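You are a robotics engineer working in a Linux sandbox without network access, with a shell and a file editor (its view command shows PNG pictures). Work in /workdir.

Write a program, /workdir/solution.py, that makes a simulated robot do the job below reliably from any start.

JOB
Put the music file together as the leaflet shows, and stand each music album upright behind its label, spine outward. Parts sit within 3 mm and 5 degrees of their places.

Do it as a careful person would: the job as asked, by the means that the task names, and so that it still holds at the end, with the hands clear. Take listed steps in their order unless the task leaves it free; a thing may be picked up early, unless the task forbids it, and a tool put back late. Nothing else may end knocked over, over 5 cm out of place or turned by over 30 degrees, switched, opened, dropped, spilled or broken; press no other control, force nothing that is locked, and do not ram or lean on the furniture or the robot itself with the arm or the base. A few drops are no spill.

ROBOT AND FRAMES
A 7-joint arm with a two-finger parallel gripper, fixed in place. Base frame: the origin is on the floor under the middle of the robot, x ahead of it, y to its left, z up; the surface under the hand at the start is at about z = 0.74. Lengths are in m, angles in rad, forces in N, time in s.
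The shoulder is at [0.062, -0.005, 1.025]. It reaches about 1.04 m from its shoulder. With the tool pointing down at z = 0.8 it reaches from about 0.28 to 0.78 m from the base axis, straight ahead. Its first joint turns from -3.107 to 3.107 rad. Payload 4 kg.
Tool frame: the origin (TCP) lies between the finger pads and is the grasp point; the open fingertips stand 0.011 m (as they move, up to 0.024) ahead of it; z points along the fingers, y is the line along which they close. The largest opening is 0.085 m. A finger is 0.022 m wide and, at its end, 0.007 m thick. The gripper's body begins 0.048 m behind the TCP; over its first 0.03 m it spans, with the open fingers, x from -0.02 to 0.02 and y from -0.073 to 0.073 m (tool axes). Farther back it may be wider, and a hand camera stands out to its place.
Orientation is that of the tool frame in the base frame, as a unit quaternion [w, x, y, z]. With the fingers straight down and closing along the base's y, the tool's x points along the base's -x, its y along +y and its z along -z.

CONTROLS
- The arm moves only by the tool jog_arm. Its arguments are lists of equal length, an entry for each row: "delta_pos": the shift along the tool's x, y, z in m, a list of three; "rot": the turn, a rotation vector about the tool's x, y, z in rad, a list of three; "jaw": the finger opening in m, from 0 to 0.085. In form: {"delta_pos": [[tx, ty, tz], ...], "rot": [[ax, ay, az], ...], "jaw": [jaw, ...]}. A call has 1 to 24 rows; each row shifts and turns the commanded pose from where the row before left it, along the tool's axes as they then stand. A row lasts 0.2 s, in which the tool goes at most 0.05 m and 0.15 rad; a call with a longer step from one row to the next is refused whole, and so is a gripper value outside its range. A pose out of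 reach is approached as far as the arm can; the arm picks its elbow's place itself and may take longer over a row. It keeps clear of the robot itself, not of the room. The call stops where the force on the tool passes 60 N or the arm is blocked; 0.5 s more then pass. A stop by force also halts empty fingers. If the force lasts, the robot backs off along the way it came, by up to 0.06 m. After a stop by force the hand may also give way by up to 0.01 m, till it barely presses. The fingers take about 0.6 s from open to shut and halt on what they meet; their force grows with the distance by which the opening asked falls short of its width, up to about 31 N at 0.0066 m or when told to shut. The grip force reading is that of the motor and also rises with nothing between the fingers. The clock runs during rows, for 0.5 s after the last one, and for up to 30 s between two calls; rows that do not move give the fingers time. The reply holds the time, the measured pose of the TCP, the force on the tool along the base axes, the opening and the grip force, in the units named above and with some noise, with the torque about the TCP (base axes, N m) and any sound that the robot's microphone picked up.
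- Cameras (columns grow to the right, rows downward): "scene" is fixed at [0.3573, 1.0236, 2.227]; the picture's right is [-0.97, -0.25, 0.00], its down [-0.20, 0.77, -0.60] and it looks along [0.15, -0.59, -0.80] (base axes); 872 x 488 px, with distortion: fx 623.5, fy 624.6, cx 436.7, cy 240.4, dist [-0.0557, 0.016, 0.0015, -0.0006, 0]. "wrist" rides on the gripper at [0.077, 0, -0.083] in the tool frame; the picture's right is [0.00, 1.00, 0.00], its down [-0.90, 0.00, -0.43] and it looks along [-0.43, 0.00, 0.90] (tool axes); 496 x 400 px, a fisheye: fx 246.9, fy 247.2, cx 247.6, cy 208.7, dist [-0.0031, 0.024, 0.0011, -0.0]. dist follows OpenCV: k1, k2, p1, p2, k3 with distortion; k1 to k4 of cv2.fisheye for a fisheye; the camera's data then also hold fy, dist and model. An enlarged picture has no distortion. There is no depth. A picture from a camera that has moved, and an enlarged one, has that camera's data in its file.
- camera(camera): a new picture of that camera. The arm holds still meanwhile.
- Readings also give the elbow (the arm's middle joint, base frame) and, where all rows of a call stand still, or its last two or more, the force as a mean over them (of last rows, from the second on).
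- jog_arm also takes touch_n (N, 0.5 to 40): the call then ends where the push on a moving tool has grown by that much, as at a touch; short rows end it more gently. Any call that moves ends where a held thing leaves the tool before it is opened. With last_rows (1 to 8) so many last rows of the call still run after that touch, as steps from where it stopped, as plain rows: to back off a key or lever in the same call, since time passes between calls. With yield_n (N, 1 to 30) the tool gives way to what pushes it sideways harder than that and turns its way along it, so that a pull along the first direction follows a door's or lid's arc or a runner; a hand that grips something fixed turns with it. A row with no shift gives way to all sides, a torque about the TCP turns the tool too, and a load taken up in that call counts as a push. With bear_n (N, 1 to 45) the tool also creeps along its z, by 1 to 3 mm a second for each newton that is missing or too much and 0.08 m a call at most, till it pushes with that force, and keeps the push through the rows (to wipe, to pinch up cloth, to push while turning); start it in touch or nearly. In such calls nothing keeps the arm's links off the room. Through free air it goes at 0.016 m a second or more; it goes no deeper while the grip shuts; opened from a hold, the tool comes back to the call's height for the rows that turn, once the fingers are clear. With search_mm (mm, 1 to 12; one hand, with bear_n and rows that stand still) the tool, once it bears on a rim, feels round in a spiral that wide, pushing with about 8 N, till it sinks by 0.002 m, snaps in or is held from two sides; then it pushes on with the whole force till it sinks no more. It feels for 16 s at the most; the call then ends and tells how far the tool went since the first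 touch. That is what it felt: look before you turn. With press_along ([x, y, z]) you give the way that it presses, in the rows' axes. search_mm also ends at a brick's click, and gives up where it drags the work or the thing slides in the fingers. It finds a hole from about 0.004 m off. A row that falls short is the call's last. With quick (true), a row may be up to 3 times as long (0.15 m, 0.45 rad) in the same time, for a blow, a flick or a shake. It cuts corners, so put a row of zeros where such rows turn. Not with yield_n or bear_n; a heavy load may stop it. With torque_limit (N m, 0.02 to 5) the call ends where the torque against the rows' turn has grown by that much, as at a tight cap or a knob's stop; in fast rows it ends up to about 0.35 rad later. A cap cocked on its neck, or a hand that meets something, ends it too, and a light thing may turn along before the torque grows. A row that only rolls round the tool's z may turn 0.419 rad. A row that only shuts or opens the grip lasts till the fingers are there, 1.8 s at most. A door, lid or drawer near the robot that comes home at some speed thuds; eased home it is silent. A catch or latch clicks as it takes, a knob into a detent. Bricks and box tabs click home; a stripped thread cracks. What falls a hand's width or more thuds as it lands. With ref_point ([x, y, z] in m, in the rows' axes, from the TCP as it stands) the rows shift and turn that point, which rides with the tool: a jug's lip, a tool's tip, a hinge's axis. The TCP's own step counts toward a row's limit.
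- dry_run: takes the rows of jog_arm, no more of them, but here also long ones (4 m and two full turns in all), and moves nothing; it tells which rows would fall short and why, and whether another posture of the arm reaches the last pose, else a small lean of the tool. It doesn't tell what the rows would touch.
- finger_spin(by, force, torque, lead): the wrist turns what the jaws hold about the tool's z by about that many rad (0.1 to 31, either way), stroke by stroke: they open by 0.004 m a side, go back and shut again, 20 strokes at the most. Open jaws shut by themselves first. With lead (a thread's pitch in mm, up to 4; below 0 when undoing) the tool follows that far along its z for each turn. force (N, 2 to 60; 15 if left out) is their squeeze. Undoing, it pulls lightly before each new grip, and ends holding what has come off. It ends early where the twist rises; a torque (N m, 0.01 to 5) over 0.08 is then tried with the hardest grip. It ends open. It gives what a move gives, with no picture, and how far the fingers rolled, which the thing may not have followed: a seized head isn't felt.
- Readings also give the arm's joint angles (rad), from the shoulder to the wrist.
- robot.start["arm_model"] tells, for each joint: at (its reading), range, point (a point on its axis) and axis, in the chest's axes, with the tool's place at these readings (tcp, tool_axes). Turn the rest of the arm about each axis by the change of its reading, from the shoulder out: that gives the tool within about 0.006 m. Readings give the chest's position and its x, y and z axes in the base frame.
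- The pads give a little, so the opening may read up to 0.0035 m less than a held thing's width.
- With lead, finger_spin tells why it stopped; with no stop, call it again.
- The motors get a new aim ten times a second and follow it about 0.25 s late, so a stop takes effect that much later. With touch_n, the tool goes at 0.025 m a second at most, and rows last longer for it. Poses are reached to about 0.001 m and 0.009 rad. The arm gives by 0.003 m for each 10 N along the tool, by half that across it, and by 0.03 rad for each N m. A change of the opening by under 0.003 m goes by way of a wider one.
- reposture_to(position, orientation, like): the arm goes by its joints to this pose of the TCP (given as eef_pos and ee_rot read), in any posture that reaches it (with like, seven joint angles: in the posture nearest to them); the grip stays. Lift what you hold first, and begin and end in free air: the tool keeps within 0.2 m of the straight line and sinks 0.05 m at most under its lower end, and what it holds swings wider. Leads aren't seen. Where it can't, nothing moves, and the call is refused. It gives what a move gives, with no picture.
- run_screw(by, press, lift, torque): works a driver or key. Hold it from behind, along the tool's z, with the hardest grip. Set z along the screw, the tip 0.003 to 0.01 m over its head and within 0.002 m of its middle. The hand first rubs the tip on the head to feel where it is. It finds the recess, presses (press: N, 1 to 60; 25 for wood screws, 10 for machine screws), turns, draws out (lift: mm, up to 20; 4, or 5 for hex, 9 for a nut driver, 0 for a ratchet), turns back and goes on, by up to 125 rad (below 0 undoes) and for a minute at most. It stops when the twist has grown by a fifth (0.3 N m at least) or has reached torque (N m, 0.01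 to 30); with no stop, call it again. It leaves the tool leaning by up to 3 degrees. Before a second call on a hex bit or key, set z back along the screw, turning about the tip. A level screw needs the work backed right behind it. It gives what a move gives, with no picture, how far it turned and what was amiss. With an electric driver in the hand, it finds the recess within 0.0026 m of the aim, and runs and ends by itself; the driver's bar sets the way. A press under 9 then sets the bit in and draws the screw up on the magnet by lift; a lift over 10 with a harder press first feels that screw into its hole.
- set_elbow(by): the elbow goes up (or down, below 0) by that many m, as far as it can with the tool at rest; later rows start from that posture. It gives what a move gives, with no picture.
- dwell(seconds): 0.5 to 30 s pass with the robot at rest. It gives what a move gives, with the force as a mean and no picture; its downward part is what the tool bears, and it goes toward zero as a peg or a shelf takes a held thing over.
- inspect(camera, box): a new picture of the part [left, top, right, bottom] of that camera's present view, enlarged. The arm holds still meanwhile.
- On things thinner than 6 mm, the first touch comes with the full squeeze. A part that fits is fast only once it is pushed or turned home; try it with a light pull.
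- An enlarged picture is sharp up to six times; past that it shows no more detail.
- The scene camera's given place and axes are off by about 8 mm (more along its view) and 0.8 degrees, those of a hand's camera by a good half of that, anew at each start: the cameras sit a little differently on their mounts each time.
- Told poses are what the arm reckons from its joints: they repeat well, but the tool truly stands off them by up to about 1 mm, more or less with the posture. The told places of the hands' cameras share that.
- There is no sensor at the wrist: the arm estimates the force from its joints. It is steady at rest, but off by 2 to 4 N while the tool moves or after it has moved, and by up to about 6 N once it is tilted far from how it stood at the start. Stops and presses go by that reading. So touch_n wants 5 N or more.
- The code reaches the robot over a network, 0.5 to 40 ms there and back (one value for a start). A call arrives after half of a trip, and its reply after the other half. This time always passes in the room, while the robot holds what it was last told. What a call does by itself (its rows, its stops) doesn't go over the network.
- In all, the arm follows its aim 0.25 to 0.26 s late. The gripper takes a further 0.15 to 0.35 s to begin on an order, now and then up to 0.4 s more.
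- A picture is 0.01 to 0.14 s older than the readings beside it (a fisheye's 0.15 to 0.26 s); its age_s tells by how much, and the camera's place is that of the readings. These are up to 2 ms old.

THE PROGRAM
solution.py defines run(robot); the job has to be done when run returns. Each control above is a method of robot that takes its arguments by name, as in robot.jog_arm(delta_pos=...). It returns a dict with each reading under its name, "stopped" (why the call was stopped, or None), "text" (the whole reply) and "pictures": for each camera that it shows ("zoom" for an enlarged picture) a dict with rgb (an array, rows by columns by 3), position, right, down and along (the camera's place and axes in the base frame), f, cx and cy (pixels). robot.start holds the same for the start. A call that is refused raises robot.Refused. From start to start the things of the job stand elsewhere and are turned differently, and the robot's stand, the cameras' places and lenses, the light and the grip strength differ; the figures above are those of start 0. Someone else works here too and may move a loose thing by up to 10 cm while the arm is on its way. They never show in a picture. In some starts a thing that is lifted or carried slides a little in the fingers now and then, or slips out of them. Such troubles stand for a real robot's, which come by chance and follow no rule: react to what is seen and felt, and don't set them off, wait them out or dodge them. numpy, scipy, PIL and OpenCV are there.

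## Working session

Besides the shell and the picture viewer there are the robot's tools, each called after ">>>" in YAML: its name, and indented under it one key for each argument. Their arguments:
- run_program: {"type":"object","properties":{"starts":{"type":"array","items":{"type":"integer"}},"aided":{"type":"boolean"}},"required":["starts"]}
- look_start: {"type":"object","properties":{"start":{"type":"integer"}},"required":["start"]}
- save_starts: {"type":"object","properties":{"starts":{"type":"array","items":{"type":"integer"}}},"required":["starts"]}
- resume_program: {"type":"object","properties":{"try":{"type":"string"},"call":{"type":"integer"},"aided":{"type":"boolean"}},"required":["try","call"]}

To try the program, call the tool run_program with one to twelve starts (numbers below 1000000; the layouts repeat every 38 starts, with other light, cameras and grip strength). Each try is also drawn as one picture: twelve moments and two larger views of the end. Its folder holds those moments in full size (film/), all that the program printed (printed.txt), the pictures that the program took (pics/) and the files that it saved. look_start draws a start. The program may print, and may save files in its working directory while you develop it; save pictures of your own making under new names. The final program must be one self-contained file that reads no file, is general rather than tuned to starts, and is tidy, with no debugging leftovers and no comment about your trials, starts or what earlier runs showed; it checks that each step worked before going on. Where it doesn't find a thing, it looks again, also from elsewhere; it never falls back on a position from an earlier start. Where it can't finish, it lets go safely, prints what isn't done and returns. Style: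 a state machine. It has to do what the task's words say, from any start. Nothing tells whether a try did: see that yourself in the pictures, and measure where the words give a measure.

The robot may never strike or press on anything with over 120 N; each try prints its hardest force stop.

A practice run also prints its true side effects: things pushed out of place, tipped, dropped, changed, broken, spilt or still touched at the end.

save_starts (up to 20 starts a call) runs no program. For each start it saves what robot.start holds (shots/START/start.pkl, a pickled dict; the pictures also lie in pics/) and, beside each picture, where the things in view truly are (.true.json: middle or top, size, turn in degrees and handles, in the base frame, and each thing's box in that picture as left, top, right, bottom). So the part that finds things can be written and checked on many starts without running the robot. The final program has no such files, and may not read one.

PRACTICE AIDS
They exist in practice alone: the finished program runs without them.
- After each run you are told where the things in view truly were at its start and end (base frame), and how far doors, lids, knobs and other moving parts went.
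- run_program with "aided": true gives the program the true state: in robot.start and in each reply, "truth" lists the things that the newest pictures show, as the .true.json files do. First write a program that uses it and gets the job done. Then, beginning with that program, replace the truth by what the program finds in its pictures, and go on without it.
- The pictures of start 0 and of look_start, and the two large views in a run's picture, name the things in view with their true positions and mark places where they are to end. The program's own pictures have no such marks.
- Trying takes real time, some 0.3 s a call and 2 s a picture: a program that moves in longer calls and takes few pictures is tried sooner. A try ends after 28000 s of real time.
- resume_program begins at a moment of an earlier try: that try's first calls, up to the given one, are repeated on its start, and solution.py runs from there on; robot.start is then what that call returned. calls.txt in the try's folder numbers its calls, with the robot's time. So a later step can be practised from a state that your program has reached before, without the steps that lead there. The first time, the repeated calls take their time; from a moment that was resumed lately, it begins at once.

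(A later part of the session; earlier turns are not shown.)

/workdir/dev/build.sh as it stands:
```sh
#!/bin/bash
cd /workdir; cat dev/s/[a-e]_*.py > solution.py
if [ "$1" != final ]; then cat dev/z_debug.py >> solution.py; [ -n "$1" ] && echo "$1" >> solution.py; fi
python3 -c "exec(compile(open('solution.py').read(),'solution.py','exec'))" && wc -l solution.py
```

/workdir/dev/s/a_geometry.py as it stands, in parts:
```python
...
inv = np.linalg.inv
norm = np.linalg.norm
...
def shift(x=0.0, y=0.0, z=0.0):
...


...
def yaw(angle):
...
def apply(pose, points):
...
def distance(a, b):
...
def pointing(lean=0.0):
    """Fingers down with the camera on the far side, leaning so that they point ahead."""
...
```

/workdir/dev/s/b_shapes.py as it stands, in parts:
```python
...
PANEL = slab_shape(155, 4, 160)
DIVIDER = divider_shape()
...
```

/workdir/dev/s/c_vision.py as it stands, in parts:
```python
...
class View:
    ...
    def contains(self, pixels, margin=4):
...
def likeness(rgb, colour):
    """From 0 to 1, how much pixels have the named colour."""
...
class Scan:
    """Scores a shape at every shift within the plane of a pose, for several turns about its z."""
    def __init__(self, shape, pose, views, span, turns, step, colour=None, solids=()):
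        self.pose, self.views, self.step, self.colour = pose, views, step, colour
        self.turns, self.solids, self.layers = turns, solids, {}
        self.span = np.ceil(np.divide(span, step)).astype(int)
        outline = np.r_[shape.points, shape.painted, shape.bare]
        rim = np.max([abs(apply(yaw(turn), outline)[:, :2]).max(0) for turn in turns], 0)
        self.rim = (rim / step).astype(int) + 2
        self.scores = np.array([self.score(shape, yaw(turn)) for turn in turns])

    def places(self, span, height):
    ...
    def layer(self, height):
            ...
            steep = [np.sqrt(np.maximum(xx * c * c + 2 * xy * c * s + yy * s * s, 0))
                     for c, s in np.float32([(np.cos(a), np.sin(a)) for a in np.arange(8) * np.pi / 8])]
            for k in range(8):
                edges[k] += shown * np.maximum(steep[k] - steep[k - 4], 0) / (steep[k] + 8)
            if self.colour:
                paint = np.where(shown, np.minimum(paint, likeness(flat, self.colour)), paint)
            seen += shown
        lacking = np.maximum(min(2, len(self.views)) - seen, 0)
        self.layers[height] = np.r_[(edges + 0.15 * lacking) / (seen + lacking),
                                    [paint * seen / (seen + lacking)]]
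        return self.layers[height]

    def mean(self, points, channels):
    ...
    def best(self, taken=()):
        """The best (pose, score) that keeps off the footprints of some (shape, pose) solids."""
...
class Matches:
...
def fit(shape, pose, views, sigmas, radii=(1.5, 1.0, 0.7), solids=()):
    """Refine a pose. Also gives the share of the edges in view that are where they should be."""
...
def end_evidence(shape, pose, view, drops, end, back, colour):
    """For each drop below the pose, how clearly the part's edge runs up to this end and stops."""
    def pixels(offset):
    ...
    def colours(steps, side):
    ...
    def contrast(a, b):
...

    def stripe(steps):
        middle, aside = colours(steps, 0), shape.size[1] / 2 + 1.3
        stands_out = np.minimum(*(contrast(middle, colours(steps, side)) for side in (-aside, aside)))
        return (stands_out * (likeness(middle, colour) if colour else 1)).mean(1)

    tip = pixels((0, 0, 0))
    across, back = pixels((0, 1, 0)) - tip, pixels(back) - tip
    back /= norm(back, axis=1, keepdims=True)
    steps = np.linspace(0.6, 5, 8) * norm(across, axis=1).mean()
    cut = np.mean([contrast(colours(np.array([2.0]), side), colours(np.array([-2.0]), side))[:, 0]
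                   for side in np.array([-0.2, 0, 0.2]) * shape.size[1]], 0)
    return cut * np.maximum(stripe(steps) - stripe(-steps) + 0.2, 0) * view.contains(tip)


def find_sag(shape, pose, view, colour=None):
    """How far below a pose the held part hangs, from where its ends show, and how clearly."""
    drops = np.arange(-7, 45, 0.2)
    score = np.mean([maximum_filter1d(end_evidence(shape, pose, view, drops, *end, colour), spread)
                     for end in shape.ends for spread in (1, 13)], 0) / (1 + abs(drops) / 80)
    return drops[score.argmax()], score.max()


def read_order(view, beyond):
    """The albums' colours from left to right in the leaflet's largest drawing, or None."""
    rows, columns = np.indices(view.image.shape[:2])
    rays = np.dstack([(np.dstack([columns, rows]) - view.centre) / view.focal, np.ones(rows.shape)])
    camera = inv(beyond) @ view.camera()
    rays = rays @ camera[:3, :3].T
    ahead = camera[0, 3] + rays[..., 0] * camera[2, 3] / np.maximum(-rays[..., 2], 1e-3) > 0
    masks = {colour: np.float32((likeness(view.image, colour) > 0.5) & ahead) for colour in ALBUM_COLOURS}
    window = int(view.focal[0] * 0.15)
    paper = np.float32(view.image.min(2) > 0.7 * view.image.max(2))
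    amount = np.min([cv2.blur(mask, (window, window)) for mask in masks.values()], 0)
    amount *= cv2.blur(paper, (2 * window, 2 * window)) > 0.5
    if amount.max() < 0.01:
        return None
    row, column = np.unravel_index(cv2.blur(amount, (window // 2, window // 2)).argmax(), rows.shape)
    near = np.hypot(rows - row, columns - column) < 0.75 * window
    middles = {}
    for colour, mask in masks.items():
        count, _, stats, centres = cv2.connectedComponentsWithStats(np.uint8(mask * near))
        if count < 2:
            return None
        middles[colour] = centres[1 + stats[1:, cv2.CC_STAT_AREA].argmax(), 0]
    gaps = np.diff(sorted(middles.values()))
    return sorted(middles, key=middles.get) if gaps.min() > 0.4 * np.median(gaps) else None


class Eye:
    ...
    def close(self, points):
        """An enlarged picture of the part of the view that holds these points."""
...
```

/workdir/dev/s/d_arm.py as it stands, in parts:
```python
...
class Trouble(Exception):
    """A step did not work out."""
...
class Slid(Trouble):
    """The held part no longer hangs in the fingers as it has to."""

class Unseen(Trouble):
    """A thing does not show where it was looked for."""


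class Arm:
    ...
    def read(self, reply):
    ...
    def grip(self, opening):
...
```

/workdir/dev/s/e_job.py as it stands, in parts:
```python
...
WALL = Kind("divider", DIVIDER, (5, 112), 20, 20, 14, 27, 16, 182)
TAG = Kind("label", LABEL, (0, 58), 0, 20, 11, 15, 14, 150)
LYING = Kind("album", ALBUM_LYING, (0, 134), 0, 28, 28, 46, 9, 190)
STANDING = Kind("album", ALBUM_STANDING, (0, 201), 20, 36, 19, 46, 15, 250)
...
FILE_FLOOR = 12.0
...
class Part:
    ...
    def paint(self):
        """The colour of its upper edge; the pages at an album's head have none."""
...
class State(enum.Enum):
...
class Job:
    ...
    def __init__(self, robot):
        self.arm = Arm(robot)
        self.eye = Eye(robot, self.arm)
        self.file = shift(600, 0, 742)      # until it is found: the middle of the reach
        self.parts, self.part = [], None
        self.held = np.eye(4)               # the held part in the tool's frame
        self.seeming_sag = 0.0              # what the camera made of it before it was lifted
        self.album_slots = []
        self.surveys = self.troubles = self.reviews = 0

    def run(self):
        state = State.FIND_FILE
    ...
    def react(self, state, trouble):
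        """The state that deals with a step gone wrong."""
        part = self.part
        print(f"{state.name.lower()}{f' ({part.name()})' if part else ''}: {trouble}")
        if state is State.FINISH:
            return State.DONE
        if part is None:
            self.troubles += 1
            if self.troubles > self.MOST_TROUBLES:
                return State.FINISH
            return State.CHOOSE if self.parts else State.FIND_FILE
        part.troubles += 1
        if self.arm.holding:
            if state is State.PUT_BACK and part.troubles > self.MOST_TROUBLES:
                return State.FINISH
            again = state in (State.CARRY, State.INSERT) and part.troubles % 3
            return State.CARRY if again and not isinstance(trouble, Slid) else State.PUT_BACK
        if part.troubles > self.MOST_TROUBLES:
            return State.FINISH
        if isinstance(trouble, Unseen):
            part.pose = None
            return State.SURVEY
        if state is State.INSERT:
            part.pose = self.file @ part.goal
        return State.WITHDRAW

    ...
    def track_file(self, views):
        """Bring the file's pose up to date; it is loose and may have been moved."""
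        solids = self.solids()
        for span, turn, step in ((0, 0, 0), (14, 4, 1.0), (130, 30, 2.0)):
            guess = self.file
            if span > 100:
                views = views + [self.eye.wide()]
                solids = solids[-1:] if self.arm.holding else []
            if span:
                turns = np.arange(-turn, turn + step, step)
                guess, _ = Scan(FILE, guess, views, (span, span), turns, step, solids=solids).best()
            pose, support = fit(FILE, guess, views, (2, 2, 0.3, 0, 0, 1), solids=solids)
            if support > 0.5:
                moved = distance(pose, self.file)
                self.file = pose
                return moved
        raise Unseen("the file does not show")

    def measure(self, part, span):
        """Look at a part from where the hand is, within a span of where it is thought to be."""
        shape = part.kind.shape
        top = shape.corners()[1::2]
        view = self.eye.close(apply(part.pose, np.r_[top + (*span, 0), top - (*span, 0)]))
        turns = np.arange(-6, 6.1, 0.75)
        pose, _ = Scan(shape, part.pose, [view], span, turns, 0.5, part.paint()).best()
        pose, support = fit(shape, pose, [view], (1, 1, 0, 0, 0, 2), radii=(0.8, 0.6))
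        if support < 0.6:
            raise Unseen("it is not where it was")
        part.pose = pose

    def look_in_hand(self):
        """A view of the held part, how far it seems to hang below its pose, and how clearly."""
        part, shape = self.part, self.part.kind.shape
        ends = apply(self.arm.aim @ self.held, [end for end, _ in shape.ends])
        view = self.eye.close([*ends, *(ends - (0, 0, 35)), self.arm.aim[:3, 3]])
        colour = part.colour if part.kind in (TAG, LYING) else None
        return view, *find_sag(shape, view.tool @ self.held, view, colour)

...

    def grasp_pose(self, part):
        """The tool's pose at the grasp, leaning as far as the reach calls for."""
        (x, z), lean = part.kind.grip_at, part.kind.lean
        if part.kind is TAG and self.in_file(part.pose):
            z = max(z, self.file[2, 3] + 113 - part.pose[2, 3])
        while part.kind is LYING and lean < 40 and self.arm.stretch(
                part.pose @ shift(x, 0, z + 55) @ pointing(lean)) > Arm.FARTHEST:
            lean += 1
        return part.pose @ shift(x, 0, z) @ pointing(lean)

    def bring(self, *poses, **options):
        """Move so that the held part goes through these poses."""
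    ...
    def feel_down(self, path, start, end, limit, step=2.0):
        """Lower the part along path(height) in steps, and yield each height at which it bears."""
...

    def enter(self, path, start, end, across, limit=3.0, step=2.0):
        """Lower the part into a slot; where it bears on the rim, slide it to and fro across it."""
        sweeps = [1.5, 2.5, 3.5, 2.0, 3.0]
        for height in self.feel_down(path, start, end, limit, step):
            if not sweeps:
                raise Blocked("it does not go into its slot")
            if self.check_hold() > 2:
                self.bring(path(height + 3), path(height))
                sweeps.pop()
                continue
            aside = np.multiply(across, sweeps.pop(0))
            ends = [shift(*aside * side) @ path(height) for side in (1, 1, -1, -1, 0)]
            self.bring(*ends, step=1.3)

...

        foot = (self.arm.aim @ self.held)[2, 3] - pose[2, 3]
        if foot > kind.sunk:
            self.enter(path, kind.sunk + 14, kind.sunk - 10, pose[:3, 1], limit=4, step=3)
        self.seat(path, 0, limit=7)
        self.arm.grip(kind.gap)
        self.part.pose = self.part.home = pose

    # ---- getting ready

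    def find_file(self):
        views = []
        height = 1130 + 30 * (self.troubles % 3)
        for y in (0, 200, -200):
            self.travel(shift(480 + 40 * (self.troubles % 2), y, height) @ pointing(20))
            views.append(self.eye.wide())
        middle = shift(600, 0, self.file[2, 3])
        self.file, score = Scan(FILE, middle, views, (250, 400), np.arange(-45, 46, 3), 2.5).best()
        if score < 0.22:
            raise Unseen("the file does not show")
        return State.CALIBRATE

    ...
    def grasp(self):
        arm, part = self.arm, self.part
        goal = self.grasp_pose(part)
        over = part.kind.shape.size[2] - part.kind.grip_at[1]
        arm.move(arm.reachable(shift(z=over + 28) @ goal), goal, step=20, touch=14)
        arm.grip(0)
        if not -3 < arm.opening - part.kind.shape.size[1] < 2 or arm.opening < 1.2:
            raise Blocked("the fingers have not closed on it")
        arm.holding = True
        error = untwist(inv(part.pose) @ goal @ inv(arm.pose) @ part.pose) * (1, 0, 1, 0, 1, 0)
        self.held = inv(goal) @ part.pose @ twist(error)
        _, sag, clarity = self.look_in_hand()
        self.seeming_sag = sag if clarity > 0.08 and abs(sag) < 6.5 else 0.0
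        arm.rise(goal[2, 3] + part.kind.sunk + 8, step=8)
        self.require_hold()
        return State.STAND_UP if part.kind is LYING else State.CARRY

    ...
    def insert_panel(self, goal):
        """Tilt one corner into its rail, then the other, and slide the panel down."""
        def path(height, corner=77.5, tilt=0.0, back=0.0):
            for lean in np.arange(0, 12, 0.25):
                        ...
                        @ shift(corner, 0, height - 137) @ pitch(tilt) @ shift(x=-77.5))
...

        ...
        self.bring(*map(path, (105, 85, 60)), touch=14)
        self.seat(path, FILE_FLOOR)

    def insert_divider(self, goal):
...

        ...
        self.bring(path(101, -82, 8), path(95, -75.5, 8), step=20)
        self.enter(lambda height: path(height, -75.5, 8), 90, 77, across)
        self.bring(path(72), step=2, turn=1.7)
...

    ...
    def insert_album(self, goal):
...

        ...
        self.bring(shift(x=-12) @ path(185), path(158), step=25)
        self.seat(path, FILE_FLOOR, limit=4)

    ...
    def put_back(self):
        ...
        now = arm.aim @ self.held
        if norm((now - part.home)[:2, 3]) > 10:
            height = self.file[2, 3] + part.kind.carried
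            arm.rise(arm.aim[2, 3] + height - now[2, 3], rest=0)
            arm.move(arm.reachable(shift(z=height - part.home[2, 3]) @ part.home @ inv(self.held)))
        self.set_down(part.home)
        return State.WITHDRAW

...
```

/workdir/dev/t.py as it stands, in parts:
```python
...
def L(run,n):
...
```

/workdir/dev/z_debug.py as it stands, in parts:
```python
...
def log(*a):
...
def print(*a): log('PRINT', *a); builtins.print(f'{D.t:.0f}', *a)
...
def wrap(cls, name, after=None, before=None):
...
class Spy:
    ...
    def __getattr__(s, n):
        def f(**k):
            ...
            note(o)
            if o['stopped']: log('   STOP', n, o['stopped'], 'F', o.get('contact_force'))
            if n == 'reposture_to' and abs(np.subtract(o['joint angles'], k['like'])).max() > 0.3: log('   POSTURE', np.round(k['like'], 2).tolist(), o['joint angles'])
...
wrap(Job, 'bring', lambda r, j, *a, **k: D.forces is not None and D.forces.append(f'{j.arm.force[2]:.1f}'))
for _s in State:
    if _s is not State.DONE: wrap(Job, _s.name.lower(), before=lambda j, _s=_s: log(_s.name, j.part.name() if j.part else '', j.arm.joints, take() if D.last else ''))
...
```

```bash
cd /workdir; python3 - <<'E'
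def sub(p,pairs):
    s=open(p).read()
    for a,b in pairs:
        if isinstance(a,tuple):
            i=s.index(a[0]); j=s.index(a[1],i); s=s[:i]+b+s[j:]
        else:
            assert s.count(a)==1,(a,s.count(a)); s=s.replace(a,b)
    open(p,'w').write(s)
open('dev/sub.py','w').write('''def sub(p,pairs):
    p='/workdir/dev/'+p; s=open(p).read()
    for a,b in pairs:
        if isinstance(a,tuple):
            assert s.count(a[0])==1,(a[0],s.count(a[0])); i=s.index(a[0]); j=s.index(a[1],i); s=s[:i]+b+s[j:]
        else:
            assert s.count(a)==1,(a,s.count(a)); s=s.replace(a,b)
    open(p,'w').write(s)
''')
sub('dev/s/c_vision.py',[
("        self.scores = np.array([self.score(shape, yaw(turn)) for turn in turns])\n",
 "        self.scores = np.array([np.float32(self.score(shape, yaw(turn))) for turn in turns])\n        self.layers.clear()\n"),
("""        self.layers[height] = np.r_[(edges + 0.15 * lacking) / (seen + lacking),
                                    [paint * seen / (seen + lacking)]]""",
"""        self.layers[height] = np.float16(np.r_[edges + 0.15 * lacking, [paint * seen]] / (seen + lacking))"""),
(("    def stripe(steps):","def read_order"),'''    def stripe(steps):
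        half = shape.size[1] / 2
        sides = [np.max([contrast(colours(steps, side * inner), colours(steps, side * (half + 1.3)))
                         for inner in (0, half - 0.5)], 0) for side in (-1, 1)]
        return (np.minimum(*sides) * (likeness(colours(steps, 0), colour) if colour else 1)).mean(1)

    tip = pixels((0, 0, 0))
    across, back = pixels((0, 1, 0)) - tip, pixels(back) - tip
    back /= norm(back, axis=1, keepdims=True)
    near, far = np.linspace(0.4, 1.4, 4), np.linspace(1.5, 6, 6)
    stops = [np.maximum(stripe(steps) - stripe(-steps) + 0.15, 0)
             for steps in (part * norm(across, axis=1).mean() for part in (near, far))]
    cut = np.mean([contrast(colours(np.array([2.0]), side), colours(np.array([-2.0]), side))[:, 0]
                   for side in np.array([-0.2, 0, 0.2]) * shape.size[1]], 0)
    return cut * np.sqrt(stops[0] * stops[1]) * view.contains(tip)


def find_sag(shape, pose, view, colour, expected, least):
    """How far below a pose the held part hangs, from where its ends show, and how clearly."""
    drops = np.arange(min(-7, least - 5), 45, 0.2)
    score = np.mean([maximum_filter1d(end_evidence(shape, pose, view, drops, *end, colour), spread)
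                     for end in shape.ends for spread in (1, 13)], 0)
    score *= np.interp(drops, (least - 3, least - 1.5), (0.5, 1))
    score *= np.interp(abs(drops - expected), (1.5, 2.5, 45), (1, 0.8, 0.55))
    return drops[score.argmax()], score.max()


'''),
])
sub('dev/s/d_arm.py',[
('class Unseen(Trouble):','class Stuck(Trouble):\n    """The held part does not go into its place, and may have turned in the fingers."""\n\n\nclass Unseen(Trouble):'),
])
sub('dev/s/e_job.py',[
("0, 20, 11, 15, 14, 150)","0, 20, 11, 15, 14, 100)"),
("""            return State.CARRY if again and not isinstance(trouble, Slid) else State.PUT_BACK
        if part.troubles > self.MOST_TROUBLES:
            return State.FINISH
""","""            return State.CARRY if again and not isinstance(trouble, (Slid, Stuck)) else State.PUT_BACK
        if part.troubles > self.MOST_TROUBLES:
            return State.FINISH
        if state is State.CHECK and type(trouble) is Trouble:
            return State.CHECK
"""),
("""            if support > 0.5:
                moved = distance(pose, self.file)
                self.file = pose
                return moved
        raise Unseen("the file does not show")""","""            if support > 0.5:
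                moved = distance(pose, self.file)
                self.file = pose
                return moved
        raise Trouble("the file does not show")"""),
("""        pose, _ = Scan(shape, part.pose, [view], span, turns, 0.5, part.paint()).best()
        pose, support = fit(shape, pose, [view], (1, 1, 0, 0, 0, 2), radii=(0.8, 0.6))
        if support < 0.6:""","""        pose, score = Scan(shape, part.pose, [view], span, turns, 0.5, part.paint()).best()
        pose, support = fit(shape, pose, [view], (1, 1, 0, 0, 0, 2), radii=(0.8, 0.6))
        if support < 0.5 or score < 0.2:"""),
(("    def look_in_hand(self):","    def grasp_pose"),'''    def sag(self):
        """How far the held part is known to have slid down since it was gripped."""
        return inv(self.held)[2, 3] - self.part.kind.grip_at[1]

    def look_in_hand(self, least):
        """A view of the held part, how far it seems to hang below its pose, and how clearly."""
        part, shape = self.part, self.part.kind.shape
        ends = apply(self.arm.aim @ self.held, [end for end, _ in shape.ends])
        view = self.eye.close([*ends, *(ends - (0, 0, 35)), self.arm.aim[:3, 3]])
        colour = part.colour if part.kind in (TAG, LYING) else None
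        return view, *find_sag(shape, view.tool @ self.held, view, colour, self.seeming_sag, least)

    def check_hold(self):
        """See how the part hangs. Gives how far it has slid since the last look, None if unclear."""
        view, sag, clarity = self.look_in_hand(self.seeming_sag - max(0, self.sag()))
        if clarity < 0.08:
            return None
        sag -= self.seeming_sag
        pose, _ = fit(self.part.kind.shape, shift(z=-sag) @ view.tool @ self.held, [view],
                      (0, 0.3, 0, 0, 0, 0.1), radii=(1.0, 0.7))
        self.held = inv(view.tool) @ pose
        return sag

    def require_hold(self):
        if self.check_hold() is None:
            raise Slid("it does not show in the fingers as it should")
        if self.sag() > self.part.kind.most_sag:
            raise Slid("it has slid too far in the fingers")

'''),
(("    def enter(self, path","    # ---- getting ready"),'''    def enter(self, path, start, end, across, onward=0, limit=3.0, step=2.0):
        """Lower the part into a slot; where it bears on the rim, slide it to and fro across it."""
        sweeps = [1.5, 2.5, 3.5, 2.0, 3.0]
        for height in self.feel_down(path, start, end, limit, step):
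            if not sweeps:
                raise Stuck("it does not go into its slot")
            width = sweeps.pop(0)
            if (self.check_hold() or 0) > 2:
                self.bring(path(height + 3), path(height))
                continue
            ends = [shift(*across * width * side + onward * width) @ path(height) for side in (1, 1, -1, -1)]
            self.bring(*ends, path(height), step=1.3)

    def lower(self, path, floor):
        """Lower the part within its slot until it bears. Gives how far over the floor it is then."""
        try:
            self.bring(path(floor + 10), touch=12)
            self.bring(path(floor - 8), step=1.5, touch=7)
        except Blocked:
            pass
        return (inv(path(floor)) @ self.arm.pose @ self.held)[2, 3]

    def seat(self, path, floor):
        over = self.lower(path, floor)
        if over > 3 and over - (self.check_hold() or 0) > 4:
            raise Stuck("it does not go all the way down")

    def set_down(self, pose, lined_up=False):
        """Stand the held part in a slot of a holder, from above, and let go."""
        kind = self.part.kind

        def path(height):
            return shift(z=height) @ pose

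        if lined_up:
            self.lower(path, 0)
        else:
            self.enter(path, kind.sunk + 9, kind.sunk - 9, pose[:3, 1], limit=4, step=3)
            self.seat(path, 0)
        self.arm.grip(kind.gap)
        self.part.pose = self.part.home = pose

'''),
("""        _, sag, clarity = self.look_in_hand()
        self.seeming_sag = sag if clarity > 0.08 and abs(sag) < 6.5 else 0.0
""","""        self.seeming_sag = 0.0
        if part.kind is not TAG:
            _, sag, clarity = self.look_in_hand(least=-4)
            self.seeming_sag = sag if clarity > 0.08 and abs(sag) < 8 else 0.0
"""),
("-75.5, 8), 90, 77, across)","-75.5, 8), 90, 77, across, 0.7 * self.file[:3, 0])"),
("self.seat(path, FILE_FLOOR, limit=4)","self.seat(path, FILE_FLOOR)"),
("""        views = []
        for side in (-55, 55):
            x, y, z = apply(part.goal, (0, side, part.kind.shape.size[2] + 95))
            goal = self.file @ shift(x - 44, y, z) @ pointing(20)
""","""        views = []
        back, lean = (130, 38) if part.kind is STANDING else (44, 20)
        for side in (-55, 55):
            x, y, z = apply(part.goal, (0, side, part.kind.shape.size[2] + 95))
            goal = self.file @ shift(x - back - 15 * (part.troubles % 3), y, z) @ pointing(lean)
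"""),
("""        if norm((now - part.home)[:2, 3]) > 10:
""","""        lined_up = norm((now - part.home)[:2, 3]) < 3
        if not lined_up:
"""),
("        self.set_down(part.home)\n","        self.set_down(part.home, lined_up)\n"),
])
sub('dev/z_debug.py',[
("for _s in State:","wrap(Job, 'lower', lambda r, j, *a: log('   lower', round(r, 1), 'F', j.arm.force))\nfor _s in State:"),
("log('   STOP', n, o['stopped'], 'F'","log('   STOP', n, o['stopped'].split(';')[0][:110], 'F'"),
])
E
dev/build.sh; cat > dev/mon.sh <<'E'
#!/bin/bash
while true; do (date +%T; free -m | sed -n 2p; uptime; ps -eo rss,pcpu,cmd --sort=-rss | head -4 | cut -c1-120) >> /tmp/mon.txt; sleep 60; done
E
chmod +x dev/mon.sh; nohup dev/mon.sh >/dev/null 2>&1 &
cat > dev/t10.py <<'E'
exec(open('/workdir/dev/t.py').read())
import resource
vs=[L('017_start0',n) for n in (13,15,17,19)]; F=vs[0].p['file']; t=time.time()
sc=Scan(DIVIDER,F@shift(-20,0,6),vs,(220,540),np.arange(-20,21,1.5),1.5,'pink'); print(sc.best()[1],time.time()-t,resource.getrusage(0).ru_maxrss/1e3)
v=L('017_start0',40); print(find_sag(PANEL,v.tool@v.p['held'],v,None,3,3))
E
python3 dev/t10.py
```

```text
1342 solution.py
0.6421287059783936 4.243680238723755 253.632
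(np.float64(3.8000000000000096), np.float32(0.3550842))
```

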